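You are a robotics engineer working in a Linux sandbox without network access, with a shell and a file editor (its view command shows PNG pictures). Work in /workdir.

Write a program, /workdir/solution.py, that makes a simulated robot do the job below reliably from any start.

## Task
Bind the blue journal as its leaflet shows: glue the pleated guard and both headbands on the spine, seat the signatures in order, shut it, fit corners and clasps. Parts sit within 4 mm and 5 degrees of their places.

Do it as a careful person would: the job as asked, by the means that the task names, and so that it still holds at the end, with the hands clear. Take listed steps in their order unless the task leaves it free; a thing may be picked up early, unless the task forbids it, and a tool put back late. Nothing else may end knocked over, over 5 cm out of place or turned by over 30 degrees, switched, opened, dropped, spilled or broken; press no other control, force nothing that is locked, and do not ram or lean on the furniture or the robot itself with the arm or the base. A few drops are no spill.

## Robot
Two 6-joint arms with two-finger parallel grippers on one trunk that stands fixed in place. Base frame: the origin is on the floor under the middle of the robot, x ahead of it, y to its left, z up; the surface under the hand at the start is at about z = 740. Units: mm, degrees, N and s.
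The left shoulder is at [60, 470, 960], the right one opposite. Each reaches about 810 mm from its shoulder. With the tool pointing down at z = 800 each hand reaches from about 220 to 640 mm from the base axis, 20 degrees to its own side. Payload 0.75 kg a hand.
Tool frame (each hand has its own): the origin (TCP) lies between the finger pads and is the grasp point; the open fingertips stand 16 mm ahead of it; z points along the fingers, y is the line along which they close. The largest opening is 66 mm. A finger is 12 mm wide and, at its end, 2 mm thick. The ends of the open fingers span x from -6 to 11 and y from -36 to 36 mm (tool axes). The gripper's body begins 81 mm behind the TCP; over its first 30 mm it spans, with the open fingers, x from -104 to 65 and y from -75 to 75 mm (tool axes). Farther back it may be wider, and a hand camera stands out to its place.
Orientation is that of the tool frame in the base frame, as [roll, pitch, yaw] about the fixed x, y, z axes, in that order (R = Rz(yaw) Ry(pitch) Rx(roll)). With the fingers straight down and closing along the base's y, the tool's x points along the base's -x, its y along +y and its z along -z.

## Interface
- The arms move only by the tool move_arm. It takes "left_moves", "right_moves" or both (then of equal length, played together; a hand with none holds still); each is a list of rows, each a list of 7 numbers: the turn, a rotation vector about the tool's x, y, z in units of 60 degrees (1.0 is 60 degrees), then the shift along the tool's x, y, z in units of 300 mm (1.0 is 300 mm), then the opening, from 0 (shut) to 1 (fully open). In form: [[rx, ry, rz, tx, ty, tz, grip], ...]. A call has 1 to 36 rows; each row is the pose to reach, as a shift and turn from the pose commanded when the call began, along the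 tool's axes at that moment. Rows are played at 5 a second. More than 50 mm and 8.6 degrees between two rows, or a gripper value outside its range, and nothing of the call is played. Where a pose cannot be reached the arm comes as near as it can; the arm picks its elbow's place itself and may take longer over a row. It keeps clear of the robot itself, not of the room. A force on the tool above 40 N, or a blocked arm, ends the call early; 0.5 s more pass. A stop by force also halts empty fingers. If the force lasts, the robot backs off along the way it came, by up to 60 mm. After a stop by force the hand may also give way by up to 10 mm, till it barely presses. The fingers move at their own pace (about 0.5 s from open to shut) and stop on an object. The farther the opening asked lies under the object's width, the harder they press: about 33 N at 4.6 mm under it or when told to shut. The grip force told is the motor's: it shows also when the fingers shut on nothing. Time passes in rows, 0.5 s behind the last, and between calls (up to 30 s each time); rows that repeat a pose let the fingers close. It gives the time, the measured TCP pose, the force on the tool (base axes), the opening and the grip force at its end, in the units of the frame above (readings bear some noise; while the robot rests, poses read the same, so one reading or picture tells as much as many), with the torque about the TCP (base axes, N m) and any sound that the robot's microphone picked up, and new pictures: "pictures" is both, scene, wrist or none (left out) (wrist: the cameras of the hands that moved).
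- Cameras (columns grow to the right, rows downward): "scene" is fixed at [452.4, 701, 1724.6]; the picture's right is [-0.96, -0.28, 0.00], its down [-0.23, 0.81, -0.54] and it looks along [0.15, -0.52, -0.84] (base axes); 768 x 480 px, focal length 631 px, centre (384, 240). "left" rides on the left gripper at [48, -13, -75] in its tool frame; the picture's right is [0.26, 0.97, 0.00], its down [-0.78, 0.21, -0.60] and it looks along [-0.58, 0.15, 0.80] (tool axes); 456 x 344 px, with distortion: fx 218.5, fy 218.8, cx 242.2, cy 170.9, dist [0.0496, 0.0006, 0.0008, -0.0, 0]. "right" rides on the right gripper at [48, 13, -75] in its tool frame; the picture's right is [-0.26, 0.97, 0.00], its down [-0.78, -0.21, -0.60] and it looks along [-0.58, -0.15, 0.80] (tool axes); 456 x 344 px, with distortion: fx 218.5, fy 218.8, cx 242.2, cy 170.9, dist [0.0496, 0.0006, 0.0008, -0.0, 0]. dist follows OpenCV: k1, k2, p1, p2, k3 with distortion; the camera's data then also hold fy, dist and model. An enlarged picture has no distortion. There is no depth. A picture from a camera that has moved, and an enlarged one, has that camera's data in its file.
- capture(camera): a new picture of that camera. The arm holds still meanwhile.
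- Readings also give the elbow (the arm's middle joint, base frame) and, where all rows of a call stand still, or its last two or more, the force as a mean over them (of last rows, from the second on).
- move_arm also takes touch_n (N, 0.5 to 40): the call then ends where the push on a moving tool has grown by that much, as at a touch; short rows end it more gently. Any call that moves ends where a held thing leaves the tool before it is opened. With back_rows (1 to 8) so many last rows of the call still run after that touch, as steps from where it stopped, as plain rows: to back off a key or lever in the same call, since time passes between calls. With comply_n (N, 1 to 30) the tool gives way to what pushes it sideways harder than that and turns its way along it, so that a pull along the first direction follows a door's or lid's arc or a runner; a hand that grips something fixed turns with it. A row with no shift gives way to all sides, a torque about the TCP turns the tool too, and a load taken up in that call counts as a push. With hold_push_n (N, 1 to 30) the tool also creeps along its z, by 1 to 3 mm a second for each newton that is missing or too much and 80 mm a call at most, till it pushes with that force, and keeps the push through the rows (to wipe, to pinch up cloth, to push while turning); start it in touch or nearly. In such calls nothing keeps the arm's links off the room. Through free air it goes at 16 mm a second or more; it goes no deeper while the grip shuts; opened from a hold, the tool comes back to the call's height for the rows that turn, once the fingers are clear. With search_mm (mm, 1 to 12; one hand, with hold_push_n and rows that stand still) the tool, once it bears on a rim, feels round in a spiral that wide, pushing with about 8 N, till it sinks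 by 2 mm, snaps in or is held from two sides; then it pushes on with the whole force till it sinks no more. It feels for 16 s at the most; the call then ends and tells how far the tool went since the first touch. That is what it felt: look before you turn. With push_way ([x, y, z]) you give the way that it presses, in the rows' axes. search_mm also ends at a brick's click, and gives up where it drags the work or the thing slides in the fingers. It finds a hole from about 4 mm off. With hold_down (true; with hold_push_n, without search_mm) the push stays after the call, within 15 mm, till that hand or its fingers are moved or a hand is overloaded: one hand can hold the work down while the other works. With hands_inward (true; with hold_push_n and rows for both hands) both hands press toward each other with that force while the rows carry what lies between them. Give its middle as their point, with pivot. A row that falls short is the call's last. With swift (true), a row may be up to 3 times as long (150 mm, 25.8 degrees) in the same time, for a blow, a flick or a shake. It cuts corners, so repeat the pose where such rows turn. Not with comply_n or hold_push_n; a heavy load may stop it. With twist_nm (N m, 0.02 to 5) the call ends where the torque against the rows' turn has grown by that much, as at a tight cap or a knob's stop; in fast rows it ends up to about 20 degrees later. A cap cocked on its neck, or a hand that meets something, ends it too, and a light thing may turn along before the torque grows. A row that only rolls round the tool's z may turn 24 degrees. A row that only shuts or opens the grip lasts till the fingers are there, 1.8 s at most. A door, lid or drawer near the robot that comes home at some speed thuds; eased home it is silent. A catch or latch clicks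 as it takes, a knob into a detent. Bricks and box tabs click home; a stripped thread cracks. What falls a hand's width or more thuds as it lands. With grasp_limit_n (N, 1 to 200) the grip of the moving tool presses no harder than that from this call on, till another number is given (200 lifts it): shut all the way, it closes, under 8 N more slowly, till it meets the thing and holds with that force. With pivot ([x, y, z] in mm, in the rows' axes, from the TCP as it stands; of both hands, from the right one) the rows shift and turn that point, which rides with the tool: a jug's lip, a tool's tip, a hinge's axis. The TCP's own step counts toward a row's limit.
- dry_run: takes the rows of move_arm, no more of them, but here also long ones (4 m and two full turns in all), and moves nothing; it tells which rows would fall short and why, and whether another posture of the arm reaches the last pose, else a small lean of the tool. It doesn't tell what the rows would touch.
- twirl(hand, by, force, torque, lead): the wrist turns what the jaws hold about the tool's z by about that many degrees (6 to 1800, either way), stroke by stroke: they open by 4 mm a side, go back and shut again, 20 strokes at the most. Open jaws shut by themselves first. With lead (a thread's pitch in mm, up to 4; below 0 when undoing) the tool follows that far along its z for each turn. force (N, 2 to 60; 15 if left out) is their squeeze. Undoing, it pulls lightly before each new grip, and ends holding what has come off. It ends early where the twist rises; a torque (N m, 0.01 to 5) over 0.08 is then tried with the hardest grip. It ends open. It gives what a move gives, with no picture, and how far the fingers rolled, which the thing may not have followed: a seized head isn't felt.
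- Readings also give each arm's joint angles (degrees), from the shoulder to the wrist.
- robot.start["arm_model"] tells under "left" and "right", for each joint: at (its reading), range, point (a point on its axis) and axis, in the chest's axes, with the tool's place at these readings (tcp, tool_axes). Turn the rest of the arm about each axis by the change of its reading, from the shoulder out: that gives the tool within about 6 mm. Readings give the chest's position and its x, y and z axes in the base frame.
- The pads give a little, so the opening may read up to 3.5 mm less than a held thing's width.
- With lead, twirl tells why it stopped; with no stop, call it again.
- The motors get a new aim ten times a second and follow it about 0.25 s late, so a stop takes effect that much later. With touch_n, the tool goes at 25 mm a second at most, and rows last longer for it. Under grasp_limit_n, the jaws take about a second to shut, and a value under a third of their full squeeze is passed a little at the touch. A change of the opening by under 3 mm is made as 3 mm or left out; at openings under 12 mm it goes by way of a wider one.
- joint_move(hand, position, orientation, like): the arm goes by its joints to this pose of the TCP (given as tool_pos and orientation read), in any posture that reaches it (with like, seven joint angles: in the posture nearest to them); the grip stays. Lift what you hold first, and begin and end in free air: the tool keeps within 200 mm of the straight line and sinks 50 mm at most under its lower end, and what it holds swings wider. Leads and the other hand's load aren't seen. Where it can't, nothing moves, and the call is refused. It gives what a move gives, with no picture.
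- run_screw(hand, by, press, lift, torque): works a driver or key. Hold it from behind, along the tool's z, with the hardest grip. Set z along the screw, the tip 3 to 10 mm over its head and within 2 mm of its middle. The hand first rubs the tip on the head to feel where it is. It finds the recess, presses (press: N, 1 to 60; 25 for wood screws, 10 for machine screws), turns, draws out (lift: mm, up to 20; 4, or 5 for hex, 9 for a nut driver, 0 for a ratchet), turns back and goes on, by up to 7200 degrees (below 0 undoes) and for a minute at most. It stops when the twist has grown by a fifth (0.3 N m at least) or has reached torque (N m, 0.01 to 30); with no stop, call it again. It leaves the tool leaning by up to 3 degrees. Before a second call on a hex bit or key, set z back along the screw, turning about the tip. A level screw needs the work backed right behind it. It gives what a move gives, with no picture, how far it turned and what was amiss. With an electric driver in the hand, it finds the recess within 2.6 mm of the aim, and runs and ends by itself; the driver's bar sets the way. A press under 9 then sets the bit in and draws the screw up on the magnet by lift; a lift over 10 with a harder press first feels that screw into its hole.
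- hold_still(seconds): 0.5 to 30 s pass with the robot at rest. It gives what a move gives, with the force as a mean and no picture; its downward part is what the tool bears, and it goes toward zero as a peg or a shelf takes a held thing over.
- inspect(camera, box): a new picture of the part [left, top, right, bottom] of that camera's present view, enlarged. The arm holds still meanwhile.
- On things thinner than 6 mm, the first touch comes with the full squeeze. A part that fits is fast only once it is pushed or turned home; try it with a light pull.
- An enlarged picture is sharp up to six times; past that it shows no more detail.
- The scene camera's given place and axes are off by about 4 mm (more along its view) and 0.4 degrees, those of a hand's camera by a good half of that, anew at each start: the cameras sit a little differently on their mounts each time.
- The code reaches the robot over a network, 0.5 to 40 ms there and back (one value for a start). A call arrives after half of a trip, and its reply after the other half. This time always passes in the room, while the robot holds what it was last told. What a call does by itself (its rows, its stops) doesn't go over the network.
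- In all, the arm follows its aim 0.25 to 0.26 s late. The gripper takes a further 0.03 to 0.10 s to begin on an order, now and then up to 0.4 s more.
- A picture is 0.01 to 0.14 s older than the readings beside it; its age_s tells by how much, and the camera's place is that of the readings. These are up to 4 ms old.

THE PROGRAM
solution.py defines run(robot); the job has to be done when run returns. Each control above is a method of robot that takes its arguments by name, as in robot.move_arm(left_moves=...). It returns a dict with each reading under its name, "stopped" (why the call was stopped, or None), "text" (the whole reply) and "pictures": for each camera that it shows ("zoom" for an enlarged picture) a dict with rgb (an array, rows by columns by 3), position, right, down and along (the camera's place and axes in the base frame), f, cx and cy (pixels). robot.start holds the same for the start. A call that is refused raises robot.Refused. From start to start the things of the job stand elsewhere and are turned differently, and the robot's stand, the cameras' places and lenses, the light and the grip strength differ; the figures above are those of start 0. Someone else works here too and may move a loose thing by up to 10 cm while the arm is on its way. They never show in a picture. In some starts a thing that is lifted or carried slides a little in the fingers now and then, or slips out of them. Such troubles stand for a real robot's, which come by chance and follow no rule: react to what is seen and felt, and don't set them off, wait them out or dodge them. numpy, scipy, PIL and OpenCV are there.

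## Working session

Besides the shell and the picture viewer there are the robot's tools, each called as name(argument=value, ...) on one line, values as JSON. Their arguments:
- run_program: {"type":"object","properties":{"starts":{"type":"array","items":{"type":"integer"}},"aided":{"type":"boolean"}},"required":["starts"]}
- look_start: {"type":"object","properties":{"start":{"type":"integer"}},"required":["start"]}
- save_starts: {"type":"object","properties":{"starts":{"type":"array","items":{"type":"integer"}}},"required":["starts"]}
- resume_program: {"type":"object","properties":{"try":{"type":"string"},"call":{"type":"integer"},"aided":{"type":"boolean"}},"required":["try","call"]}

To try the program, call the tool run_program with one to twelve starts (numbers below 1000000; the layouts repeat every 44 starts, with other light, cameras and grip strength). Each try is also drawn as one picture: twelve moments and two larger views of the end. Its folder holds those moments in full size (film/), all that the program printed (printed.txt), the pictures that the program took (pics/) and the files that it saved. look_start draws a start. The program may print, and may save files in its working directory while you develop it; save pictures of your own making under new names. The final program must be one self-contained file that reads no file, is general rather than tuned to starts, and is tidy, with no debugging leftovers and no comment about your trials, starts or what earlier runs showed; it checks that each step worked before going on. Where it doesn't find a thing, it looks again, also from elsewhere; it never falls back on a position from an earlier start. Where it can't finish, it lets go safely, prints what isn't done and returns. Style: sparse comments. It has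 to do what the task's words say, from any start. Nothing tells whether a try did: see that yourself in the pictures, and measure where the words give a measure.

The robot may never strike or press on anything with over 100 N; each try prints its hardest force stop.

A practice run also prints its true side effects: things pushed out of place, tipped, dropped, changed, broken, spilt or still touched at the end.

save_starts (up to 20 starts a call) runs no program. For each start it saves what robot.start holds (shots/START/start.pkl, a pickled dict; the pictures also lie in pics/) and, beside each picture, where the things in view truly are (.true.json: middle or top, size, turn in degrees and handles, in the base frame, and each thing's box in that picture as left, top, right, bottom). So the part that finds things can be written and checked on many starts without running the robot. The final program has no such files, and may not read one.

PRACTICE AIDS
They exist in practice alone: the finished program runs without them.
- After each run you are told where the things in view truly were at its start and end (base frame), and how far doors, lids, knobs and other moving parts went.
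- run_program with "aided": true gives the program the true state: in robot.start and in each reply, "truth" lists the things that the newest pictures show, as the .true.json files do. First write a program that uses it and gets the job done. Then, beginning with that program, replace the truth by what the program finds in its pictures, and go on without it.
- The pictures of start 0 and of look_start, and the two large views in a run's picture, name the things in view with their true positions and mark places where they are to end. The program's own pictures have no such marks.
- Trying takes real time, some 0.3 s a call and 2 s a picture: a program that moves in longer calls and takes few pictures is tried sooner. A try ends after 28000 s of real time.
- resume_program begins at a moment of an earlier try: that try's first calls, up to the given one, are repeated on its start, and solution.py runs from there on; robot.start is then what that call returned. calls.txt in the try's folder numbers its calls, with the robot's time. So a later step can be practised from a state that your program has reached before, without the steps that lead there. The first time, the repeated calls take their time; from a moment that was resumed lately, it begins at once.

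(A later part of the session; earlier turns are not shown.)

run_program(starts=[133,136,137,143,149,150,152,153,156,159,160,163], aided=true)

```text
start 133: the program ran to its end; ended at 1562 s after 1332 calls; force stops 0; side effects: none; picture: runs/057_start133/film.png
truly, at the start (base frame, mm): pleated guard middle [527.0, -120.0, 757.0], turned -88.0 degrees; striped headband middle [472.0, -336.0, 753.0], turned 83.0 degrees; striped headband middle [511.0, -335.0, 753.0], turned -99.0 degrees; red tabbed signature middle [492.0, 339.0, 800.0], turned -90.0 degrees; yellow tabbed signature middle [492.0, 263.0, 800.0], turned -90.0 degrees; green tabbed signature middle [492.0, 415.0, 800.0], turned -90.0 degrees; blue tabbed signature middle [492.0, 301.0, 800.0], turned -90.0 degrees; purple tabbed signature middle [492.0, 377.0, 800.0], turned -90.0 degrees; brass corner middle [441.0, -220.0, 776.0], turned -90.0 degrees; brass corner middle [373.0, -220.0, 776.0], turned 90.0 degrees; brass corner middle [441.0, -280.0, 776.0], turned -90.0 degrees; brass corner middle [373.0, -280.0, 776.0], turned 90.0 degrees; brass clasp middle [407.0, -135.0, 760.0], turned -86.0 degrees; brass clasp middle [357.0, -135.0, 760.0], turned -95.0 degrees; case back board middle [502.0, -14.0, 772.0], turned to -0.0 degrees (shut 90.0, open 0.0); case front board middle [502.0, 144.0, 772.0], turned to -0.0 degrees (shut 90.0, open 0.0)
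truly, at the end (base frame, mm): pleated guard middle [503.0, 64.0, 783.0], turned -89.0 degrees; striped headband middle [422.0, 62.0, 782.0], turned -89.0 degrees; red tabbed signature middle [503.0, 78.0, 829.0], turned -89.0 degrees; yellow tabbed signature middle [504.0, 71.0, 829.0], turned -89.0 degrees; green tabbed signature middle [503.0, 64.0, 829.0], turned -89.0 degrees; blue tabbed signature middle [503.0, 56.0, 829.0], turned -89.0 degrees; purple tabbed signature middle [503.0, 49.0, 829.0], turned -89.0 degrees; brass corner middle [428.0, 87.0, 874.0], turned 91.0 degrees; brass corner middle [578.0, 89.0, 874.0], turned -89.0 degrees; brass corner middle [578.0, 40.0, 874.0], turned -89.0 degrees; brass corner middle [426.0, 38.0, 874.0], turned 91.0 degrees; brass clasp middle [535.0, 65.0, 879.0], turned 91.0 degrees; brass clasp middle [472.0, 63.0, 879.0], turned 91.0 degrees; case front board middle [503.0, 88.0, 830.0], turned to 90.2 degrees (shut 90.0, open 0.0); nozzle glue bottle middle [569.0, -271.0, 813.0], turned -90.0 degrees; case back board middle [503.0, 39.0, 830.0], turned to 90.5 degrees (shut 90.0, open 0.0)
truly, parts that move: case back board turns from 90 (shut) to 0 (open) degrees: -0 at the start, -0 to 91.2 on the way, 90.5 at the end; case front board turns from 90 (shut) to 0 (open) degrees: -0 at the start, -0 to 90.5 on the way, 90.2 at the end
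The journal is bound.

start 136: the program ran to its end; ended at 1448 s after 1249 calls; force stops 0; side effects: none; picture: runs/057_start136/film.png
truly, at the start (base frame, mm): pleated guard middle [527.0, -70.0, 757.0], turned -88.0 degrees; striped headband middle [499.0, -185.0, 756.0], turned 135.0 degrees; striped headband middle [534.0, -141.0, 756.0], turned -148.0 degrees; red tabbed signature middle [492.0, 389.0, 800.0], turned -90.0 degrees; yellow tabbed signature middle [492.0, 313.0, 800.0], turned -90.0 degrees; green tabbed signature middle [492.0, 465.0, 800.0], turned -90.0 degrees; blue tabbed signature middle [492.0, 351.0, 800.0], turned -90.0 degrees; purple tabbed signature middle [492.0, 427.0, 800.0], turned -90.0 degrees; brass corner middle [442.0, -170.0, 776.0], turned -90.0 degrees; brass corner middle [373.0, -170.0, 776.0], turned 90.0 degrees; brass corner middle [442.0, -230.0, 776.0], turned -90.0 degrees; brass corner middle [373.0, -230.0, 776.0], turned 90.0 degrees; brass clasp middle [407.0, -85.0, 760.0], turned -86.0 degrees; brass clasp middle [345.0, -102.0, 756.0], turned -27.0 degrees; case front board middle [502.0, 194.0, 772.0], turned to -0.0 degrees (shut 90.0, open 0.0); case back board middle [502.0, 36.0, 772.0], turned to -0.0 degrees (shut 90.0, open 0.0)
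truly, at the end (base frame, mm): pleated guard middle [506.0, 120.0, 783.0], turned -89.0 degrees; striped headband middle [424.0, 119.0, 782.0], turned -89.0 degrees; red tabbed signature middle [506.0, 136.0, 829.0], turned -89.0 degrees; yellow tabbed signature middle [505.0, 129.0, 829.0], turned -89.0 degrees; green tabbed signature middle [505.0, 122.0, 829.0], turned -89.0 degrees; blue tabbed signature middle [505.0, 115.0, 829.0], turned -89.0 degrees; purple tabbed signature middle [506.0, 105.0, 829.0], turned -89.0 degrees; brass corner middle [429.0, 144.0, 874.0], turned 92.0 degrees; brass corner middle [579.0, 146.0, 874.0], turned -89.0 degrees; brass corner middle [430.0, 95.0, 874.0], turned 91.0 degrees; brass corner middle [580.0, 97.0, 874.0], turned -90.0 degrees; brass clasp middle [537.0, 123.0, 879.0], turned 91.0 degrees; brass clasp middle [472.0, 122.0, 879.0], turned -90.0 degrees; nozzle glue bottle middle [570.0, -218.0, 813.0], turned -90.0 degrees; case front board middle [505.0, 146.0, 830.0], turned to 89.9 degrees (shut 90.0, open 0.0); case back board middle [505.0, 96.0, 830.0], turned to 90.7 degrees (shut 90.0, open 0.0)
truly, parts that move: case front board turns from 90 (shut) to 0 (open) degrees: -0 at the start, -0 to 90.1 on the way, 89.9 at the end; case back board turns from 90 (shut) to 0 (open) degrees: -0 at the start, -0 to 91.5 on the way, 90.7 at the end
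The journal is bound.

start 137: the program ran to its end; ended at 1877 s after 1499 calls; force stops 0; side effects: none; picture: runs/057_start137/film.png
truly, at the start (base frame, mm): pleated guard middle [294.0, 178.0, 757.0], turned -1.0 degrees; striped headband middle [445.0, -225.0, 756.0], turned 6.0 degrees; striped headband middle [571.0, -193.0, 756.0], turned 67.0 degrees; red tabbed signature middle [442.0, 389.0, 800.0], turned -90.0 degrees; yellow tabbed signature middle [442.0, 313.0, 800.0], turned -90.0 degrees; green tabbed signature middle [442.0, 465.0, 800.0], turned -90.0 degrees; blue tabbed signature middle [442.0, 351.0, 800.0], turned -90.0 degrees; purple tabbed signature middle [442.0, 427.0, 800.0], turned -90.0 degrees; brass corner middle [391.0, -170.0, 776.0], turned -90.0 degrees; brass corner middle [323.0, -170.0, 776.0], turned 90.0 degrees; brass corner middle [391.0, -230.0, 776.0], turned -90.0 degrees; brass corner middle [323.0, -230.0, 776.0], turned 90.0 degrees; brass clasp middle [357.0, -85.0, 760.0], turned -86.0 degrees; brass clasp middle [307.0, -85.0, 760.0], turned -95.0 degrees; case back board middle [452.0, 36.0, 772.0], turned to -0.0 degrees (shut 90.0, open 0.0); blue journal case middle [452.0, 115.0, 772.0], turned -90.0 degrees
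truly, at the end (base frame, mm): pleated guard middle [453.0, 118.0, 783.0], turned -88.0 degrees; striped headband middle [372.0, 116.0, 782.0], turned -88.0 degrees; yellow tabbed signature middle [452.0, 128.0, 829.0], turned -88.0 degrees; green tabbed signature middle [452.0, 121.0, 829.0], turned -88.0 degrees; blue tabbed signature middle [452.0, 113.0, 829.0], turned -88.0 degrees; purple tabbed signature middle [453.0, 105.0, 829.0], turned -88.0 degrees; brass corner middle [376.0, 140.0, 874.0], turned 92.0 degrees; brass corner middle [526.0, 146.0, 874.0], turned -88.0 degrees; brass corner middle [528.0, 97.0, 874.0], turned -89.0 degrees; brass corner middle [378.0, 92.0, 874.0], turned 92.0 degrees; brass clasp middle [420.0, 119.0, 879.0], turned 92.0 degrees; brass clasp middle [484.0, 121.0, 879.0], turned 92.0 degrees; nozzle glue bottle middle [518.0, -220.0, 813.0], turned -89.0 degrees; case front board middle [451.0, 144.0, 830.0], turned to 90.2 degrees (shut 90.0, open 0.0); case back board middle [453.0, 94.0, 830.0], turned to 90.4 degrees (shut 90.0, open 0.0); blue journal case middle [452.0, 119.0, 772.0], turned -88.0 degrees
truly, parts that move: case back board turns from 90 (shut) to 0 (open) degrees: -0 at the start, -0 to 91 on the way, 90.4 at the end; case front board turns from 90 (shut) to 0 (open) degrees: -0 at the start, -0 to 90.6 on the way, 90.2 at the end
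The journal is bound.

start 143: the program ran to its end; ended at 1648 s after 1387 calls; force stops 0; side effects: none; picture: runs/057_start143/film.png
truly, at the start (base frame, mm): pleated guard middle [577.0, -70.0, 757.0], turned -88.0 degrees; striped headband middle [693.0, -196.0, 744.0], turned 122.0 degrees; striped headband middle [564.0, -214.0, 756.0], turned 137.0 degrees; red tabbed signature middle [542.0, 389.0, 800.0], turned -90.0 degrees; yellow tabbed signature middle [542.0, 313.0, 800.0], turned -90.0 degrees; green tabbed signature middle [542.0, 465.0, 800.0], turned -90.0 degrees; blue tabbed signature middle [542.0, 351.0, 800.0], turned -90.0 degrees; purple tabbed signature middle [542.0, 427.0, 800.0], turned -90.0 degrees; brass corner middle [491.0, -170.0, 776.0], turned -90.0 degrees; brass corner middle [423.0, -170.0, 776.0], turned 90.0 degrees; brass corner middle [491.0, -230.0, 776.0], turned -90.0 degrees; brass corner middle [423.0, -230.0, 776.0], turned 90.0 degrees; brass clasp middle [457.0, -85.0, 760.0], turned -86.0 degrees; brass clasp middle [407.0, -85.0, 760.0], turned -95.0 degrees; case front board middle [552.0, 194.0, 772.0], turned to -0.0 degrees (shut 90.0, open 0.0); case back board middle [552.0, 36.0, 772.0], turned to -0.0 degrees (shut 90.0, open 0.0)
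truly, at the end (base frame, mm): pleated guard middle [554.0, 120.0, 783.0], turned -89.0 degrees; striped headband middle [473.0, 119.0, 782.0], turned -89.0 degrees; red tabbed signature middle [553.0, 136.0, 829.0], turned -89.0 degrees; yellow tabbed signature middle [554.0, 129.0, 829.0], turned -89.0 degrees; green tabbed signature middle [555.0, 121.0, 829.0], turned -89.0 degrees; blue tabbed signature middle [555.0, 112.0, 829.0], turned -89.0 degrees; purple tabbed signature middle [554.0, 105.0, 829.0], turned -89.0 degrees; brass corner middle [478.0, 142.0, 874.0], turned 92.0 degrees; brass corner middle [628.0, 146.0, 874.0], turned -88.0 degrees; brass corner middle [630.0, 98.0, 874.0], turned -88.0 degrees; brass corner middle [478.0, 94.0, 874.0], turned 92.0 degrees; brass clasp middle [523.0, 121.0, 879.0], turned 92.0 degrees; brass clasp middle [586.0, 122.0, 879.0], turned 91.0 degrees; case front board middle [553.0, 145.0, 830.0], turned to 90.8 degrees (shut 90.0, open 0.0); case back board middle [555.0, 96.0, 830.0], turned to 90.3 degrees (shut 90.0, open 0.0); blue journal case middle [554.0, 120.0, 772.0], turned -88.0 degrees
truly, parts that move: case front board turns from 90 (shut) to 0 (open) degrees: -0 at the start, -0 to 90.8 on the way, 90.8 at the end; case back board turns from 90 (shut) to 0 (open) degrees: -0 at the start, -0 to 91 on the way, 90.3 at the end
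The journal is bound.

start 149: the program ran to its end; ended at 1472 s after 1244 calls; force stops 0; side effects: none; picture: runs/057_start149/film.png
truly, at the start (base frame, mm): pleated guard middle [362.0, -33.0, 757.0], turned 166.0 degrees; striped headband middle [344.0, -301.0, 756.0], turned -160.0 degrees; striped headband middle [627.0, -236.0, 755.0], turned 180.0 degrees; red tabbed signature middle [492.0, 289.0, 800.0], turned -90.0 degrees; yellow tabbed signature middle [492.0, 213.0, 800.0], turned -90.0 degrees; green tabbed signature middle [492.0, 365.0, 800.0], turned -90.0 degrees; blue tabbed signature middle [492.0, 251.0, 800.0], turned -90.0 degrees; purple tabbed signature middle [492.0, 327.0, 800.0], turned -90.0 degrees; brass corner middle [442.0, -270.0, 776.0], turned -90.0 degrees; brass corner middle [373.0, -270.0, 776.0], turned 90.0 degrees; brass corner middle [442.0, -330.0, 776.0], turned -90.0 degrees; brass corner middle [373.0, -330.0, 776.0], turned 90.0 degrees; brass clasp middle [530.0, -178.0, 760.0], turned 165.0 degrees; brass clasp middle [357.0, -185.0, 760.0], turned -95.0 degrees; case back board middle [502.0, -64.0, 772.0], turned to -0.0 degrees (shut 90.0, open 0.0); nozzle glue bottle middle [567.0, -320.0, 813.0], turned -90.0 degrees
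truly, at the end (base frame, mm): pleated guard middle [502.0, 16.0, 783.0], turned -89.0 degrees; striped headband middle [422.0, 16.0, 782.0], turned 91.0 degrees; red tabbed signature middle [501.0, 31.0, 829.0], turned -89.0 degrees; yellow tabbed signature middle [502.0, 23.0, 829.0], turned -89.0 degrees; green tabbed signature middle [502.0, 17.0, 829.0], turned -89.0 degrees; blue tabbed signature middle [502.0, 11.0, 829.0], turned -89.0 degrees; purple tabbed signature middle [502.0, 2.0, 829.0], turned -89.0 degrees; brass corner middle [427.0, 41.0, 874.0], turned 91.0 degrees; brass corner middle [578.0, 44.0, 874.0], turned -89.0 degrees; brass corner middle [427.0, -9.0, 874.0], turned 91.0 degrees; brass corner middle [578.0, -6.0, 874.0], turned -89.0 degrees; brass clasp middle [470.0, 18.0, 879.0], turned 91.0 degrees; brass clasp middle [535.0, 18.0, 879.0], turned 90.0 degrees; nozzle glue bottle middle [568.0, -320.0, 813.0], turned -90.0 degrees; case front board middle [502.0, 42.0, 830.0], turned to 89.4 degrees (shut 90.0, open 0.0); case back board middle [503.0, -8.0, 830.0], turned to 90.5 degrees (shut 90.0, open 0.0)
truly, parts that move: case back board turns from 90 (shut) to 0 (open) degrees: -0 at the start, -0 to 91 on the way, 90.5 at the end; case front board turns from 90 (shut) to 0 (open) degrees: -0 at the start, -0 to 91 on the way, 89.4 at the end
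The journal is bound.

start 150: the program ran to its end; ended at 1641 s after 1365 calls; force stops 0; side effects: none; picture: runs/057_start150/film.png
truly, at the start (base frame, mm): pleated guard middle [577.0, -70.0, 757.0], turned -88.0 degrees; striped headband middle [690.0, -163.0, 752.0], turned 176.0 degrees; striped headband middle [591.0, -291.0, 744.0], turned 152.0 degrees; red tabbed signature middle [542.0, 389.0, 800.0], turned -90.0 degrees; yellow tabbed signature middle [542.0, 313.0, 800.0], turned -90.0 degrees; green tabbed signature middle [542.0, 465.0, 800.0], turned -90.0 degrees; blue tabbed signature middle [542.0, 351.0, 800.0], turned -90.0 degrees; purple tabbed signature middle [542.0, 427.0, 800.0], turned -90.0 degrees; brass corner middle [491.0, -170.0, 776.0], turned -90.0 degrees; brass corner middle [423.0, -170.0, 776.0], turned 90.0 degrees; brass corner middle [491.0, -230.0, 776.0], turned -90.0 degrees; brass corner middle [423.0, -230.0, 776.0], turned 90.0 degrees; brass clasp middle [457.0, -85.0, 760.0], turned -86.0 degrees; brass clasp middle [407.0, -85.0, 760.0], turned -95.0 degrees; case back board middle [552.0, 36.0, 772.0], turned to -0.0 degrees (shut 90.0, open 0.0); blue journal case middle [552.0, 115.0, 772.0], turned -90.0 degrees
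truly, at the end (base frame, mm): striped headband middle [472.0, 124.0, 782.0], turned -90.0 degrees; red tabbed signature middle [552.0, 138.0, 829.0], turned -90.0 degrees; yellow tabbed signature middle [552.0, 132.0, 829.0], turned -90.0 degrees; green tabbed signature middle [552.0, 125.0, 829.0], turned -90.0 degrees; blue tabbed signature middle [552.0, 116.0, 829.0], turned -90.0 degrees; purple tabbed signature middle [553.0, 106.0, 829.0], turned -90.0 degrees; brass corner middle [476.0, 147.0, 874.0], turned 91.0 degrees; brass corner middle [626.0, 148.0, 874.0], turned -89.0 degrees; brass corner middle [626.0, 100.0, 874.0], turned -89.0 degrees; brass corner middle [476.0, 98.0, 874.0], turned 91.0 degrees; brass clasp middle [520.0, 123.0, 879.0], turned 90.0 degrees; brass clasp middle [583.0, 125.0, 879.0], turned 91.0 degrees; nozzle glue bottle middle [617.0, -212.0, 813.0], turned -90.0 degrees; case front board middle [551.0, 148.0, 830.0], turned to 90.2 degrees (shut 90.0, open 0.0); case back board middle [552.0, 99.0, 830.0], turned to 90.4 degrees (shut 90.0, open 0.0); blue journal case middle [551.0, 123.0, 772.0], turned -90.0 degrees
truly, parts that move: case back board turns from 90 (shut) to 0 (open) degrees: -0 at the start, -0 to 90.7 on the way, 90.4 at the end; case front board turns from 90 (shut) to 0 (open) degrees: -0 at the start, -0 to 90.2 on the way, 90.2 at the end
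The journal is bound.

start 152: the program ran to its end; ended at 1581 s after 1319 calls; force stops 0; side effects: none; picture: runs/057_start152/film.png
truly, at the start (base frame, mm): pleated guard middle [527.0, -20.0, 757.0], turned -88.0 degrees; striped headband middle [493.0, -85.0, 756.0], turned -171.0 degrees; striped headband middle [642.0, -153.0, 744.0], turned 64.0 degrees; red tabbed signature middle [492.0, 439.0, 800.0], turned -90.0 degrees; yellow tabbed signature middle [492.0, 363.0, 800.0], turned -90.0 degrees; green tabbed signature middle [492.0, 515.0, 800.0], turned -90.0 degrees; blue tabbed signature middle [492.0, 401.0, 800.0], turned -90.0 degrees; purple tabbed signature middle [492.0, 477.0, 800.0], turned -90.0 degrees; brass corner middle [441.0, -120.0, 776.0], turned -90.0 degrees; brass corner middle [373.0, -120.0, 776.0], turned 90.0 degrees; brass corner middle [441.0, -180.0, 776.0], turned -90.0 degrees; brass corner middle [373.0, -180.0, 776.0], turned 90.0 degrees; brass clasp middle [407.0, -35.0, 760.0], turned -86.0 degrees; brass clasp middle [357.0, -35.0, 760.0], turned -95.0 degrees; case back board middle [502.0, 86.0, 772.0], turned to -0.0 degrees (shut 90.0, open 0.0); case front board middle [502.0, 244.0, 772.0], turned to -0.0 degrees (shut 90.0, open 0.0)
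truly, at the end (base frame, mm): pleated guard middle [505.0, 169.0, 783.0], turned -89.0 degrees; striped headband middle [424.0, 168.0, 782.0], turned -89.0 degrees; red tabbed signature middle [504.0, 183.0, 829.0], turned -89.0 degrees; yellow tabbed signature middle [504.0, 177.0, 829.0], turned -89.0 degrees; green tabbed signature middle [505.0, 171.0, 829.0], turned -89.0 degrees; blue tabbed signature middle [506.0, 164.0, 829.0], turned -89.0 degrees; purple tabbed signature middle [505.0, 154.0, 829.0], turned -89.0 degrees; brass corner middle [580.0, 194.0, 874.0], turned -90.0 degrees; brass corner middle [429.0, 193.0, 874.0], turned 90.0 degrees; brass corner middle [430.0, 144.0, 874.0], turned 91.0 degrees; brass corner middle [580.0, 146.0, 874.0], turned -89.0 degrees; brass clasp middle [536.0, 171.0, 879.0], turned 91.0 degrees; brass clasp middle [473.0, 170.0, 879.0], turned 91.0 degrees; case front board middle [505.0, 193.0, 830.0], turned to 90.0 degrees (shut 90.0, open 0.0); case back board middle [505.0, 144.0, 830.0], turned to 91.0 degrees (shut 90.0, open 0.0); nozzle glue bottle middle [570.0, -170.0, 813.0], turned -95.0 degrees
truly, parts that move: case back board turns from 90 (shut) to 0 (open) degrees: -0 at the start, -0.3 to 91.8 on the way, 91 at the end; case front board turns from 90 (shut) to 0 (open) degrees: -0 at the start, -0 to 90.3 on the way, 90 at the end
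The journal is bound.

start 153: the program ran to its end; ended at 1425 s after 1212 calls; force stops 0; side effects: none; picture: runs/057_start153/film.png
truly, at the start (base frame, mm): pleated guard middle [477.0, -70.0, 757.0], turned -88.0 degrees; striped headband middle [276.0, -216.0, 752.0], turned 163.0 degrees; striped headband middle [389.0, -257.0, 756.0], turned -4.0 degrees; red tabbed signature middle [442.0, 389.0, 800.0], turned -90.0 degrees; yellow tabbed signature middle [442.0, 313.0, 800.0], turned -90.0 degrees; green tabbed signature middle [442.0, 465.0, 800.0], turned -90.0 degrees; blue tabbed signature middle [442.0, 351.0, 800.0], turned -90.0 degrees; purple tabbed signature middle [442.0, 427.0, 800.0], turned -90.0 degrees; brass corner middle [391.0, -170.0, 776.0], turned -90.0 degrees; brass corner middle [323.0, -170.0, 776.0], turned 90.0 degrees; brass corner middle [391.0, -230.0, 776.0], turned -90.0 degrees; brass corner middle [323.0, -230.0, 776.0], turned 90.0 degrees; brass clasp middle [357.0, -85.0, 760.0], turned -86.0 degrees; brass clasp middle [307.0, -85.0, 760.0], turned -95.0 degrees; nozzle glue bottle middle [517.0, -220.0, 813.0], turned -90.0 degrees; case back board middle [452.0, 36.0, 772.0], turned to -0.0 degrees (shut 90.0, open 0.0)
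truly, at the end (base frame, mm): pleated guard middle [453.0, 116.0, 783.0], turned -89.0 degrees; striped headband middle [372.0, 116.0, 782.0], turned 91.0 degrees; red tabbed signature middle [452.0, 130.0, 829.0], turned -89.0 degrees; yellow tabbed signature middle [452.0, 123.0, 829.0], turned -89.0 degrees; green tabbed signature middle [452.0, 116.0, 829.0], turned -89.0 degrees; blue tabbed signature middle [452.0, 109.0, 829.0], turned -89.0 degrees; purple tabbed signature middle [453.0, 103.0, 829.0], turned -89.0 degrees; brass corner middle [376.0, 140.0, 874.0], turned 91.0 degrees; brass corner middle [527.0, 143.0, 874.0], turned -89.0 degrees; brass corner middle [528.0, 94.0, 874.0], turned -89.0 degrees; brass corner middle [377.0, 91.0, 874.0], turned 92.0 degrees; brass clasp middle [484.0, 118.0, 879.0], turned 92.0 degrees; brass clasp middle [420.0, 117.0, 879.0], turned 91.0 degrees; nozzle glue bottle middle [518.0, -220.0, 813.0], turned -90.0 degrees; case front board middle [452.0, 142.0, 830.0], turned to 90.1 degrees (shut 90.0, open 0.0); case back board middle [453.0, 92.0, 830.0], turned to 90.2 degrees (shut 90.0, open 0.0)
truly, parts that move: case back board turns from 90 (shut) to 0 (open) degrees: -0 at the start, -0 to 91.1 on the way, 90.2 at the end; case front board turns from 90 (shut) to 0 (open) degrees: -0 at the start, -0 to 90.4 on the way, 90.1 at the end
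The journal is bound.

start 156: the program ran to its end; ended at 1523 s after 1313 calls; force stops 0; side effects: none; picture: runs/057_start156/film.png
truly, at the start (base frame, mm): pleated guard middle [577.0, -170.0, 757.0], turned -88.0 degrees; striped headband middle [685.0, -299.0, 753.0], turned -175.0 degrees; striped headband middle [522.0, -241.0, 756.0], turned 159.0 degrees; red tabbed signature middle [542.0, 289.0, 800.0], turned -90.0 degrees; yellow tabbed signature middle [542.0, 213.0, 800.0], turned -90.0 degrees; green tabbed signature middle [542.0, 365.0, 800.0], turned -90.0 degrees; blue tabbed signature middle [542.0, 251.0, 800.0], turned -90.0 degrees; purple tabbed signature middle [542.0, 327.0, 800.0], turned -90.0 degrees; brass corner middle [492.0, -270.0, 776.0], turned -90.0 degrees; brass corner middle [423.0, -270.0, 776.0], turned 90.0 degrees; brass corner middle [492.0, -330.0, 776.0], turned -90.0 degrees; brass corner middle [423.0, -330.0, 776.0], turned 90.0 degrees; brass clasp middle [457.0, -185.0, 760.0], turned -86.0 degrees; brass clasp middle [407.0, -185.0, 760.0], turned -95.0 degrees; case front board middle [552.0, 94.0, 772.0], turned to -0.0 degrees (shut 90.0, open 0.0); blue journal case middle [552.0, 15.0, 772.0], turned -90.0 degrees
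truly, at the end (base frame, mm): pleated guard middle [553.0, 14.0, 783.0], turned -90.0 degrees; striped headband middle [472.0, 13.0, 782.0], turned -89.0 degrees; red tabbed signature middle [553.0, 28.0, 829.0], turned -90.0 degrees; yellow tabbed signature middle [552.0, 21.0, 829.0], turned -90.0 degrees; green tabbed signature middle [552.0, 14.0, 829.0], turned -90.0 degrees; blue tabbed signature middle [553.0, 7.0, 829.0], turned -90.0 degrees; brass corner middle [478.0, 39.0, 874.0], turned 90.0 degrees; brass corner middle [627.0, 39.0, 874.0], turned -90.0 degrees; brass corner middle [628.0, -10.0, 874.0], turned -90.0 degrees; brass corner middle [477.0, -10.0, 874.0], turned 90.0 degrees; brass clasp middle [520.0, 14.0, 879.0], turned 90.0 degrees; brass clasp middle [584.0, 15.0, 879.0], turned 90.0 degrees; case front board middle [552.0, 39.0, 830.0], turned to 90.3 degrees (shut 90.0, open 0.0)
truly, parts that move: case front board turns from 90 (shut) to 0 (open) degrees: -0 at the start, -0 to 90.4 on the way, 90.3 at the end; case back board turns from 90 (shut) to 0 (open) degrees: -0 at the start, -0 to 90.7 on the way, 90.4 at the end
The journal is bound.

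start 159: the program ran to its end; ended at 1440 s after 1253 calls; force stops 0; side effects: none; picture: runs/057_start159/film.png
truly, at the start (base frame, mm): pleated guard middle [527.0, -70.0, 757.0], turned -88.0 degrees; striped headband middle [489.0, -141.0, 756.0], turned -107.0 degrees; striped headband middle [518.0, -202.0, 756.0], turned -97.0 degrees; red tabbed signature middle [492.0, 389.0, 800.0], turned -90.0 degrees; yellow tabbed signature middle [492.0, 313.0, 800.0], turned -90.0 degrees; green tabbed signature middle [492.0, 465.0, 800.0], turned -90.0 degrees; blue tabbed signature middle [492.0, 351.0, 800.0], turned -90.0 degrees; purple tabbed signature middle [492.0, 427.0, 800.0], turned -90.0 degrees; brass corner middle [441.0, -170.0, 776.0], turned -90.0 degrees; brass corner middle [373.0, -170.0, 776.0], turned 90.0 degrees; brass corner middle [441.0, -230.0, 776.0], turned -90.0 degrees; brass corner middle [373.0, -230.0, 776.0], turned 90.0 degrees; brass clasp middle [407.0, -85.0, 760.0], turned -86.0 degrees; brass clasp middle [357.0, -85.0, 760.0], turned -95.0 degrees; case back board middle [502.0, 36.0, 772.0], turned to -0.0 degrees (shut 90.0, open 0.0); nozzle glue bottle middle [567.0, -220.0, 813.0], turned -90.0 degrees
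truly, at the end (base frame, mm): pleated guard middle [503.0, 113.0, 783.0], turned -88.0 degrees; striped headband middle [420.0, 113.0, 782.0], turned 91.0 degrees; red tabbed signature middle [502.0, 130.0, 829.0], turned -88.0 degrees; yellow tabbed signature middle [502.0, 120.0, 829.0], turned -88.0 degrees; green tabbed signature middle [502.0, 114.0, 829.0], turned -88.0 degrees; blue tabbed signature middle [502.0, 108.0, 829.0], turned -88.0 degrees; purple tabbed signature middle [503.0, 101.0, 829.0], turned -88.0 degrees; brass corner middle [426.0, 137.0, 874.0], turned 91.0 degrees; brass corner middle [578.0, 140.0, 874.0], turned -89.0 degrees; brass corner middle [578.0, 91.0, 874.0], turned -89.0 degrees; brass corner middle [426.0, 88.0, 874.0], turned 91.0 degrees; brass clasp middle [535.0, 115.0, 879.0], turned 91.0 degrees; brass clasp middle [470.0, 113.0, 879.0], turned 91.0 degrees; nozzle glue bottle middle [567.0, -223.0, 813.0], turned -90.0 degrees; case front board middle [501.0, 139.0, 830.0], turned to 90.4 degrees (shut 90.0, open 0.0); case back board middle [502.0, 89.0, 830.0], turned to 89.9 degrees (shut 90.0, open 0.0)
truly, parts that move: case back board turns from 90 (shut) to 0 (open) degrees: -0 at the start, -0 to 90 on the way, 89.9 at the end; case front board turns from 90 (shut) to 0 (open) degrees: -0 at the start, -0 to 91.7 on the way, 90.4 at the end
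The journal is bound.

start 160: the program ran to its end; ended at 1520 s after 1281 calls; force stops 0; side effects: none; picture: runs/057_start160/film.png
truly, at the start (base frame, mm): pleated guard middle [680.0, -150.0, 756.0], turned 175.0 degrees; striped headband middle [433.0, -365.0, 756.0], turned 38.0 degrees; striped headband middle [700.0, -281.0, 748.0], turned -92.0 degrees; red tabbed signature middle [542.0, 289.0, 800.0], turned -90.0 degrees; yellow tabbed signature middle [542.0, 213.0, 800.0], turned -90.0 degrees; green tabbed signature middle [542.0, 365.0, 800.0], turned -90.0 degrees; blue tabbed signature middle [542.0, 251.0, 800.0], turned -90.0 degrees; purple tabbed signature middle [542.0, 327.0, 800.0], turned -90.0 degrees; brass corner middle [491.0, -270.0, 776.0], turned -90.0 degrees; brass corner middle [423.0, -270.0, 776.0], turned 90.0 degrees; brass corner middle [491.0, -330.0, 776.0], turned -90.0 degrees; brass corner middle [423.0, -330.0, 776.0], turned 90.0 degrees; brass clasp middle [466.0, -188.0, 760.0], turned 104.0 degrees; brass clasp middle [407.0, -185.0, 760.0], turned -95.0 degrees; case front board middle [552.0, 94.0, 772.0], turned to -0.0 degrees (shut 90.0, open 0.0); blue journal case middle [552.0, 15.0, 772.0], turned -90.0 degrees
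truly, at the end (base frame, mm): pleated guard middle [553.0, 16.0, 783.0], turned -90.0 degrees; striped headband middle [471.0, 16.0, 782.0], turned -89.0 degrees; red tabbed signature middle [552.0, 30.0, 829.0], turned -90.0 degrees; yellow tabbed signature middle [553.0, 23.0, 829.0], turned -90.0 degrees; green tabbed signature middle [553.0, 16.0, 829.0], turned -90.0 degrees; blue tabbed signature middle [553.0, 9.0, 829.0], turned -90.0 degrees; purple tabbed signature middle [553.0, 1.0, 829.0], turned -90.0 degrees; brass corner middle [478.0, 41.0, 874.0], turned 90.0 degrees; brass corner middle [628.0, 42.0, 874.0], turned -90.0 degrees; brass corner middle [628.0, -7.0, 874.0], turned -90.0 degrees; brass corner middle [478.0, -9.0, 874.0], turned 91.0 degrees; brass clasp middle [585.0, 18.0, 879.0], turned -90.0 degrees; brass clasp middle [520.0, 17.0, 879.0], turned 90.0 degrees; nozzle glue bottle middle [620.0, -319.0, 813.0], turned -90.0 degrees; case front board middle [554.0, 42.0, 830.0], turned to 90.0 degrees (shut 90.0, open 0.0)
truly, parts that move: case front board turns from 90 (shut) to 0 (open) degrees: -0 at the start, -0 to 90.4 on the way, 90 at the end; case back board turns from 90 (shut) to 0 (open) degrees: -0 at the start, -0 to 90.8 on the way, 90.4 at the end
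The journal is bound.

start 163: the program ran to its end; ended at 1624 s after 1338 calls; force stops 0; side effects: none; picture: runs/057_start163/film.png
truly, at the start (base frame, mm): pleated guard middle [527.0, -120.0, 757.0], turned -88.0 degrees; striped headband middle [331.0, -331.0, 744.0], turned -50.0 degrees; striped headband middle [496.0, -333.0, 753.0], turned 98.0 degrees; red tabbed signature middle [492.0, 339.0, 800.0], turned -90.0 degrees; yellow tabbed signature middle [492.0, 263.0, 800.0], turned -90.0 degrees; green tabbed signature middle [492.0, 415.0, 800.0], turned -90.0 degrees; blue tabbed signature middle [492.0, 301.0, 800.0], turned -90.0 degrees; purple tabbed signature middle [492.0, 377.0, 800.0], turned -90.0 degrees; brass corner middle [442.0, -220.0, 776.0], turned -90.0 degrees; brass corner middle [373.0, -220.0, 776.0], turned 90.0 degrees; brass corner middle [442.0, -280.0, 776.0], turned -90.0 degrees; brass corner middle [373.0, -280.0, 776.0], turned 90.0 degrees; brass clasp middle [407.0, -135.0, 760.0], turned -86.0 degrees; brass clasp middle [357.0, -135.0, 760.0], turned -95.0 degrees; case front board middle [502.0, 144.0, 772.0], turned to -0.0 degrees (shut 90.0, open 0.0); blue journal case middle [502.0, 65.0, 772.0], turned -90.0 degrees
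truly, at the end (base frame, mm): pleated guard middle [502.0, 64.0, 784.0], turned -89.0 degrees; striped headband middle [421.0, 63.0, 782.0], turned -89.0 degrees; red tabbed signature middle [502.0, 78.0, 830.0], turned -89.0 degrees; yellow tabbed signature middle [502.0, 72.0, 830.0], turned -89.0 degrees; green tabbed signature middle [502.0, 66.0, 830.0], turned -89.0 degrees; blue tabbed signature middle [502.0, 59.0, 830.0], turned -89.0 degrees; purple tabbed signature middle [502.0, 49.0, 830.0], turned -89.0 degrees; brass corner middle [577.0, 91.0, 874.0], turned -89.0 degrees; brass corner middle [426.0, 88.0, 874.0], turned 92.0 degrees; brass corner middle [427.0, 38.0, 874.0], turned 91.0 degrees; brass corner middle [577.0, 41.0, 874.0], turned -89.0 degrees; brass clasp middle [533.0, 66.0, 879.0], turned 92.0 degrees; brass clasp middle [469.0, 64.0, 879.0], turned 91.0 degrees; case front board middle [502.0, 89.0, 830.0], turned to 90.0 degrees (shut 90.0, open 0.0); nozzle glue bottle middle [570.0, -271.0, 813.0], turned -90.0 degrees; case back board middle [503.0, 40.0, 830.0], turned to 90.4 degrees (shut 90.0, open 0.0)
truly, parts that move: case front board turns from 90 (shut) to 0 (open) degrees: -0 at the start, -0 to 90.4 on the way, 90 at the end; case back board turns from 90 (shut) to 0 (open) degrees: -0 at the start, -0 to 90.5 on the way, 90.4 at the end
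The journal is bound.
```

```bash
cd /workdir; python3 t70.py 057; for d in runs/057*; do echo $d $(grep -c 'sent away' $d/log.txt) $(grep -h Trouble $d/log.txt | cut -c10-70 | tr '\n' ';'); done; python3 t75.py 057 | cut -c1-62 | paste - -
```

```text
057_start133 G .0,.0 z9 B(out) 2.3,0.0 1.3,-1.1 cov 90.2 90.5 | S .2,-.4 1.1,-.2 .0,.0 -.1,-.8 -.2,-.6 | C .0,.6 1.0,-.6 | K max 2.9 n4 z[100, 105]
057_start136 G 1.0,-1.0 z9 B(out) 2.3,-1.0 1.3,-1.1 cov 89.9 90.7 | S 1.2,.6T3 .1,.8T3 .0,1.0T3 -.1,1.2T3 .8,-1.6 | C .0,1.6 -1.0,1.4 | K max 1.3 n4 z[100, 105]
057_start137 G 1.0,-1.0 z9 B(out) 0.4,-0.3 2.3,-0.7 cov 90.2 90.4 | S .5,1.6T3 .3,1.8T3 .1,2.0T3 -.2,1.2T3 .5,.4T2 | C .0,1.1 .0,.9 | K max 1.1 n4 z[100, 105]
057_start143 G .0,.0 z9 B(out) 1.3,-0.3 1.3,1.3 cov 90.8 90.3 | S -.5,1.6T2 .3,1.8T2 1.0,1.0T2 .8,-.8 -.4,-.6 | C 1.0,1.9 .0,1.1 | K max 2.3 n4 z[100, 105]
057_start149 G -.5,-1.0 z9 B(out) 0.8,0.2 0.8,-0.2 cov 89.4 90.5 | S -1.3,-.4 -.4,-1.2 -.5,.0T1 -.6,1.2T3 -.7,-.6 | C -.5,1.5 .5,.5 | K max 2.1 n4 z[100, 105]
057_start150 G 1.7,-.0 z9 B(out) -0.4,1.8 cov 90.2 90.4 | S .8,.6T1 .8,1.8T3 .7,2.0T2 .6,.2 1.5,-2.6T3 | C .7,.3 -.3,1.7 | K max 1.1 n4 z[100, 105]
057_start152 G .0,1.0 z9 B(out) 1.3,0.8 1.3,-0.8 cov 90.0 91.0 | S -.9,.6 -.9,1.8T1 .0,3.0T3 1.0,3.2T3 -.1,.4 | C -1.0,2.7 .0,2.3 | K max 1.9 n4 z[100, 105]
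057_start153 G .5,-1.0 z9 B(out) 0.8,0.6 0.8,-0.6 cov 90.1 90.2 | S -.2,-1.4 -.4,-1.2 -.5,-1.0 -.7,-.8T1 .2,.4T2 | C -.5,.4 -.5,.6 | K max 1.5 n4 z[100, 105]
057_start156 G .9,-.0 z9 B(out) 0.4,-0.6 2.2,-0.4 cov 90.3 | S 1.0,-.4 -.1,-.2 -.1,.0 .8,.2 1.8,-2.6T3 | C -.1,.2 -.1,.8 | K max 1.3 n4 z[100, 105]
057_start159 G 1.5,-1.0 z9 B(out) 1.8,1.4 1.8,0.6 cov 90.4 89.9 | S .8,1.6T3 .6,-1.2 .5,-.0T1 .4,1.2T3 1.2,1.4T3 | C 1.5,.3 .5,-.4 | K max 2.5 n4 z[100, 105]
057_start160 G -1.1,-1.0 z9 B(out) 0.2,-0.4 3.4,-0.6 cov 90.0 | S -2.0,-1.4 -1.1,-1.2 -1.1,-1.0 -1.2,-.8 -1.2,-1.6 | C -1.1,.8 -2.1,.2 | K max 2.2 n4 z[100, 105]
057_start163 G -.5,.0 z10 B(out) 1.8,0.6 cov 90.0 90.4 | S -.2,-.4 -.3,.8T1 -.5,2.0T3 -.6,2.2T3 -.8,-.6 | C -1.5,1.4 -1.5,.7 | K max 1.9 n4 z[100, 105]
runs/057_start133 1 the yellow signature does not sit right;
runs/057_start136 0
runs/057_start137 2 the pleated guard has to be taken in another way;the headband is not where it was;the purple signature does not sit right;
runs/057_start143 1
runs/057_start149 2
runs/057_start150 1
runs/057_start152 1 something has been moved;
runs/057_start153 1
runs/057_start156 1
runs/057_start159 0
runs/057_start160 2
runs/057_start163 1 the yellow signature does not sit right;
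057:150  way-1 out=-0.5 h=3.7 T0->T0  d=[-1.  0. -4.] case=-0.	057:159  way+1 out=-0.1 h=5.4 T0->T0  d=[ 0.  0. -5.] case=-0.
057:160  way+1 out=+0.2 h=0.4 T0->T0  d=[0. 0. 0.] case=0.0 op	057:136  way-1 out=+0.5 h=4.1 T1->T0  d=[-0.  0. -4.] case=0.2
057:137  way-1 out=+0.5 h=3.7 T0->T0  d=[-0.  0. -4.] case=-0.	057:156  way-1 out=+0.5 h=3.6 T0->T0  d=[-0. -1. -4.] case=-0.
057:150  way+1 out=+0.6 h=5.1 T0->T0  d=[ 0.  0. -6.] case=-0.	057:152  way+1 out=+0.6 h=2.2 T0->T0  d=[ 0.  0. -2.] case=-0.
057:153  way-1 out=+0.7 h=3.7 T1->T0  d=[-0.  0. -4.] case=-0.	057:163  way+1 out=+0.7 h=4.6 T0->T0  d=[ 0.  0. -4.] case=-0.
057:133  way-1 out=+0.8 h=2.4 T1->T0  d=[-0.  0. -3.] case=0.1	057:149  way+1 out=+0.8 h=5.3 T0->T0  d=[ 0.  0. -5.] case=0.1
057:149  way-1 out=+0.9 h=4.0 T0->T0  d=[-0.  0. -4.] case=-0.	057:153  way+1 out=+0.9 h=3.9 T0->T0  d=[ 0.  0. -4.] case=0.1
057:163  way-1 out=+0.9 h=4.9 T1->T0  d=[-0.  0. -4.] case=0.1	057:156  way+1 out=+1.1 h=4.5 T0->T0  d=[ 0.  0. -5.] case=0.0
057:133  way+1 out=+1.2 h=4.2 T1->T0  d=[ 0.  0. -4.] case=-0.	057:137  way+1 out=+1.2 h=2.6 T0->T0  d=[ 0.  0. -3.] case=-0.
057:143  way+1 out=+1.2 h=4.8 T0->T0  d=[ 0.  0. -5.] case=-0.	057:159  way-1 out=+1.2 h=6.6 T1->T0  d=[-0.  0. -6.] case=0.1
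057:143  way-1 out=+1.3 h=4.5 T0->T0  d=[-0.  0. -5.] case=0.0	057:136  way+1 out=+1.5 h=5.0 T0->T0  d=[ 0.  0. -5.] case=-0.
057:152  way-1 out=+1.6 h=3.8 T0->T0  d=[-0.  0. -4.] case=-0.	057:160  way-1 out=+1.7 h=6.5 T0->T0  d=[-0.  0. -7.] case=0.3
```

```bash
cd /workdir && for s in 133 137 163; do echo "--- $s"; grep -B6 -A16 'does not sit right' runs/057_start$s/log.txt | grep -E 'seat |seated|opened|take|Trouble|STRAY' | sed -E 's/-0\.0/0/g; s/0\.0/0/g; s/what=signature //' | cut -c1-190; done
```

```text
--- 133
  seat miss=[0.2 -0.9 3.2 -0.1 -0.5 0.2] est=[382.9 6.0 834.0][-0.1 -0.6] true=[391.0 7.0 836.0]y-90T5
  opened [-0.4 0.4 -2.3 0.1 0.4 0]
  seated share=0.76 mm=5.58 degrees=4.83 d=[6.7 -2.6 5.0 -1.6 -4.5 0] est=[385.4 5.3 835.7][-1.7 -4.7] true=[391.0 8.0 836.0]y-90T5
Trouble: the yellow signature does not sit right
  take end=[0 -0.8 1.2 -0.2 0 0.1] gap=4.10 est=[386.6 5.2 836.9][-2.8 -5.1] true=[391.0 8.0 836.0]y-90T5
  seat miss=[0.6 -0.4 2.2 0 -0.2 -0.1] est=[384.0 5.7 833.0][0 -0.3] true=[389.0 7.0 833.0]y-90T1
  opened [0 0 -0.9 0 0 -0.1]
  seated share=0.77 mm=2.13 degrees=1.58 d=[-0.7 -2.9 -1.4 -1.4 0.7 -0.1] est=[383.8 4.5 829.4][-1.4 0.6] true=[389.0 7.0 829.0]y-90T0
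--- 137
  seat miss=[-0.1 0.5 -0.8 0.1 -0.2 -0.2] est=[367.0 -11.4 830.1][0 -0.3] true=[365.0 -11.0 830]y-88T0
  opened [-0.1 0.3 -2.1 0 0 0]
  seated share=0.79 mm=4.37 degrees=3.06 d=[-1.1 -1.3 -1.1 3.1 0.2 0.1] est=[366.3 -15.4 829.8][3.0 0] true=[365.0 -13.0 829.0]y-89T3
Trouble: the purple signature does not sit right
  take end=[-1.4 -1.2 0.3 -0.1 0.4 -0.3] gap=3.80 est=[367.4 -16.4 829.6][2.7 -0.2] true=[365.0 -13.0 829.0]y-89T3
  seat miss=[0.2 0 1.0 0 0 -0.1] est=[367.4 -13.1 831.9][-0.1 -0.1] true=[366.0 -10 832.0]y-88T0
  opened [-0.3 1.0 -3.1 0.4 0.2 0.1]
  seated share=0.79 mm=3.53 degrees=2.10 d=[-1.0 -1.4 -1.0 2.1 0.3 -0.2] est=[366.6 -15.4 829.9][2.0 0.2] true=[366.0 -12.0 829.0]y-88T2
--- 163
  seat miss=[-1.8 -3.2 2.5 -0.2 -0.2 -0.4] est=[385.5 3.1 833.4][-0.4 -0.3] true=[385.0 8.0 836.0]y-89T5
  opened [-0.2 0 0 0 0 0]
  seated share=0.70 mm=7.00 degrees=4.35 d=[4.3 -4.3 5.2 0.6 -4.3 0.2] est=[388.2 1.3 835.9][0.5 -4.4] true=[385.0 7.0 836.0]y-89T6
Trouble: the yellow signature does not sit right
  take end=[0.1 -0.8 1.1 -0.1 -0.2 -0.2] gap=4.10 est=[389.2 4.0 835.4][3.1 -5.0] true=[385.0 7.0 835.0]y-89T5
  seat miss=[0.4 0.1 1.0 0.1 -0.1 -0.2] est=[389.3 5.6 831.9][0 -0.2] true=[385.0 9.0 832.0]y-89T0
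  opened [-0.1 0.1 -0.3 0 0 0]
  seated share=0.71 mm=1.40 degrees=0.63 d=[0.2 0 -1.3 0.4 0.2 -0.5] est=[389.5 5.6 829.6][0.2 0.1] true=[385.0 10 830]y-89T0
```

```bash
cd /workdir && cat build.sh; grep -n 'note(\|DETAIL' src/*.py | cut -c1-110; python3 -m pyflakes --version; cat src/a_geom.py | head -30
```

```text
#!/bin/bash
cd /workdir; cat src/[a-y]_*.py "$@" > solution.py; python3 -m py_compile solution.py
src/f_bench.py:72:        self.note('find', None, what=thing.name, share=fit.share(), p=thing.p, yaw=heading(t
src/f_bench.py:110:        self.note('locate', view, hand, share=best[0], n=fit.length()[1], d=gap_between(bes
src/f_bench.py:140:                    self.note('STRAYED', None, what=thing.name, was=fit.share(thing), now=s
src/f_bench.py:149:            self.note('look', v, fit=fit, things=things, priors=priors, was=was, last=v is 
src/f_bench.py:152:    def note(self, *a, **k):
src/g_find.py:16:DETAIL = []
src/g_find.py:163:            DETAIL.append((score, [chart.overlap(part) for chart in charts]))
src/g_find.py:204:                self.note('GONE', None, part=part, share=fit.share(part), n=fit.length(part)
src/g_find.py:224:                    self.note('lead', chart.view, hand, part=part, score=score, spot=spot)
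src/g_find.py:243:                    self.note('second', second.view, hand, part=part, score=score, spot=spot
src/g_find.py:278:        self.note('rack', view, hand, slots=linear_sum_assignment(cost)[1], cost=cost.min(1)
src/h_grasp.py:71:        self.note('plan', None, what=part.name, n=len(options), **(dict(twist=twist) if twis
src/h_grasp.py:111:            self.note('take', None, hand, part=part, end=gap_between(part.T @ grip.approach
src/h_grasp.py:178:            self.note('sent away', None)
src/h_grasp.py:193:        self.note('bring', None, hand, part=part, miss=miss)
src/h_grasp.py:201:            self.note('down', None, miss=np.r_[height, hand.tool.p - hand.meant[:3, 3]])
src/h_grasp.py:205:        self.note('lower', None, hand, part=hand.held, miss=gap_between(hand.tool.T, T))
src/h_grasp.py:213:            self.note('down', None, miss=np.r_[tries_left, hand.tool.p - T[:3, 3]])
src/h_grasp.py:331:        self.note('drag', None, miss=gap_between(self.board.T, goal), p=self.board.p)
src/i_job.py:185:            self.note('down', None, miss=np.r_[p[0] + p[1], hand.tool.p - hand.meant[:3, 3]])
src/i_job.py:202:        self.note('glue', view, bead=1000 * np.array(ripples(A, B, pieces)), bare=1000 * np.a
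src/i_job.py:223:            self.note('letgo', None, part=part, miss=gap_between(part.T, goal()), age=self.gl
src/i_job.py:240:            self.note('fitted', None, part=part, share=seen, mm=mm, degrees=degrees)
src/i_job.py:262:                self.note('down', None, miss=np.r_[limit, -miss[:3]])
src/i_job.py:327:                self.note('seat', None, part=signature, miss=gap_between(signature.T, slot(0,
src/i_job.py:340:        self.note('seated', None, part=signature, share=fit.share(signature), mm=mm, degrees=
src/i_job.py:372:        self.note('shut', None, manner=manner, cost=cost(manner))
src/i_job.py:412:        self.note('square', None, angles=[self.angle(cover) for cover in self.covers])
src/i_job.py:428:        self.note('pressed', None, miss=gap_between(hand.tool.T, at(0)), gap=hand.gap)
src/i_job.py:442:        self.note('cover', None, share=fit.share(cover), angle=self.angle(cover))
from collections import namedtuple
from functools import partial
from itertools import product

import cv2
import numpy as np
from scipy.optimize import linear_sum_assignment
from scipy.spatial import ConvexHull, cKDTree
from scipy.spatial.transform import Rotation

X, Y, Z = np.eye(3)
DOWN = np.diag([-1.0, 1.0, -1.0])


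def rot(v):
    return cv2.Rodrigues(np.radians(np.asarray(v, float)))[0]


def rotvec(R):
    return Rotation.from_matrix(R).as_rotvec(degrees=True)


def pose(p=(0, 0, 0), R=None):
    T = np.eye(4)
    T[:3, 3] = p
    if R is not None:
        T[:3, :3] = R
    return T
python3.13: No module named pyflakes
```

```bash
cd /workdir && sed -n 30,86p src/a_geom.py; cat src/d_kin.py
```

```text
def above(T, height):
    return pose(height * Z) @ T


def over(T, height):
    """A tool's pose drawn upward in the plane of its fingers."""
    return pose(height * unit(Z - T[2, 1] * T[:3, 1])) @ T


def inv(T):
    return pose(-T[:3, :3].T @ T[:3, 3], T[:3, :3].T)


def apply(T, p):
    return np.asarray(p, float) @ T[:3, :3].T + T[:3, 3]


def unit(v):
    return v / (np.linalg.norm(v, axis=-1, keepdims=True) + 1e-12)


def nudge(T, d):
    """T shifted by d[:3] (mm) and turned about its own origin by d[3:] (degrees), both in base axes."""
    return pose(T[:3, 3] + d[:3], rot(d[3:]) @ T[:3, :3])


def gap_between(A, B):
    """The nudge that takes B to A."""
    return np.r_[A[:3, 3] - B[:3, 3], rotvec(A[:3, :3] @ B[:3, :3].T)]


def heading(T):
    return np.degrees(np.arctan2(T[1, 0] - T[0, 1], T[0, 0] + T[1, 1]))


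def spread(mm, deg):
    return np.diag(np.r_[np.broadcast_to(mm, 3), np.broadcast_to(deg, 3)].astype(float) ** 2)


def turned(cov, R):
    both = np.kron(np.eye(2), R)
    return both @ cov @ both.T


def lever(r):
    """How points at r from an origin move with a nudge."""
    r = np.radians(np.asarray(r, float))
    J = np.zeros(r.shape[:-1] + (3, 6))
    J[..., :3] = np.eye(3)
    J[..., 3], J[..., 4], J[..., 5] = np.cross(X, r), np.cross(Y, r), np.cross(Z, r)
    return J


def carry(r):
    """How a nudge of one frame shows in a frame fixed to it at r."""
    return np.vstack([lever(r), np.eye(6)[3:]])


# ---------------------------------------------------------------- arm kinematics

UPPER, CRANK, FORE, REACH = 305.8, 11.22, 300.0, 199.7
SIDE = {'left': 1, 'right': -1}


def shoulder(side):
    return np.array([60.0, 470.0 * side, 960.0])


def limbs(side, q):
    """The poses of the upper arm and the forearm."""
    waist = rot(-side * q[0] * Z)
    upper = pose(shoulder(side), waist @ rot((q[1] + CRANK) * Y))
    return upper, pose(apply(upper, UPPER * Z), waist @ rot((q[1] + q[2]) * Y))


def forward(side, q):
    """The tool's pose, and its nudge per degree of each of the six joints."""
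    (s, waist), (elbow, fore) = ((T[:3, 3], T[:3, :3]) for T in limbs(side, q))
    wrist = elbow + fore[:, 2] * FORE
    rolled = fore @ rot(-side * q[3] * Z)
    R = rolled @ rot(q[4] * Y) @ rot(-side * q[5] * Z)
    p = wrist + R[:, 2] * REACH
    axes = np.array([-side * Z, waist[:, 1], waist[:, 1], -side * fore[:, 2], rolled[:, 1], -side * R[:, 2]])
    arms = np.radians(p - np.array([s, s, elbow, wrist, wrist, wrist]))
    return pose(p, R), np.c_[np.cross(axes, arms), axes].T


def stretch(side, T):
    return np.linalg.norm(T[:3, 3] - T[:3, 2] * REACH - shoulder(side))


def inverse(side, T):
    d = T[:3, 3] - T[:3, 2] * REACH - shoulder(side)
    r = min(np.linalg.norm(d), UPPER + FORE - 0.01)
    around, fall = np.degrees([np.arctan2(d[1], d[0]), np.arccos(d[2] / np.linalg.norm(d))])
    a, b = np.degrees(np.arccos([(UPPER ** 2 + r * r - FORE ** 2) / (2 * UPPER * r),
                                 (FORE ** 2 + r * r - UPPER ** 2) / (2 * FORE * r)]))
    M = (rot(around * Z) @ rot((fall + b) * Y)).T @ T[:3, :3]
    roll, bend, spin = np.degrees([np.arctan2(M[1, 2], M[0, 2]), np.arccos(np.clip(M[2, 2], -1, 1)),
                                   np.arctan2(M[2, 1], -M[2, 0])])
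    return np.array([-side * around, fall - a - CRANK, a + b + CRANK, -side * roll, bend, -side * spin])
```

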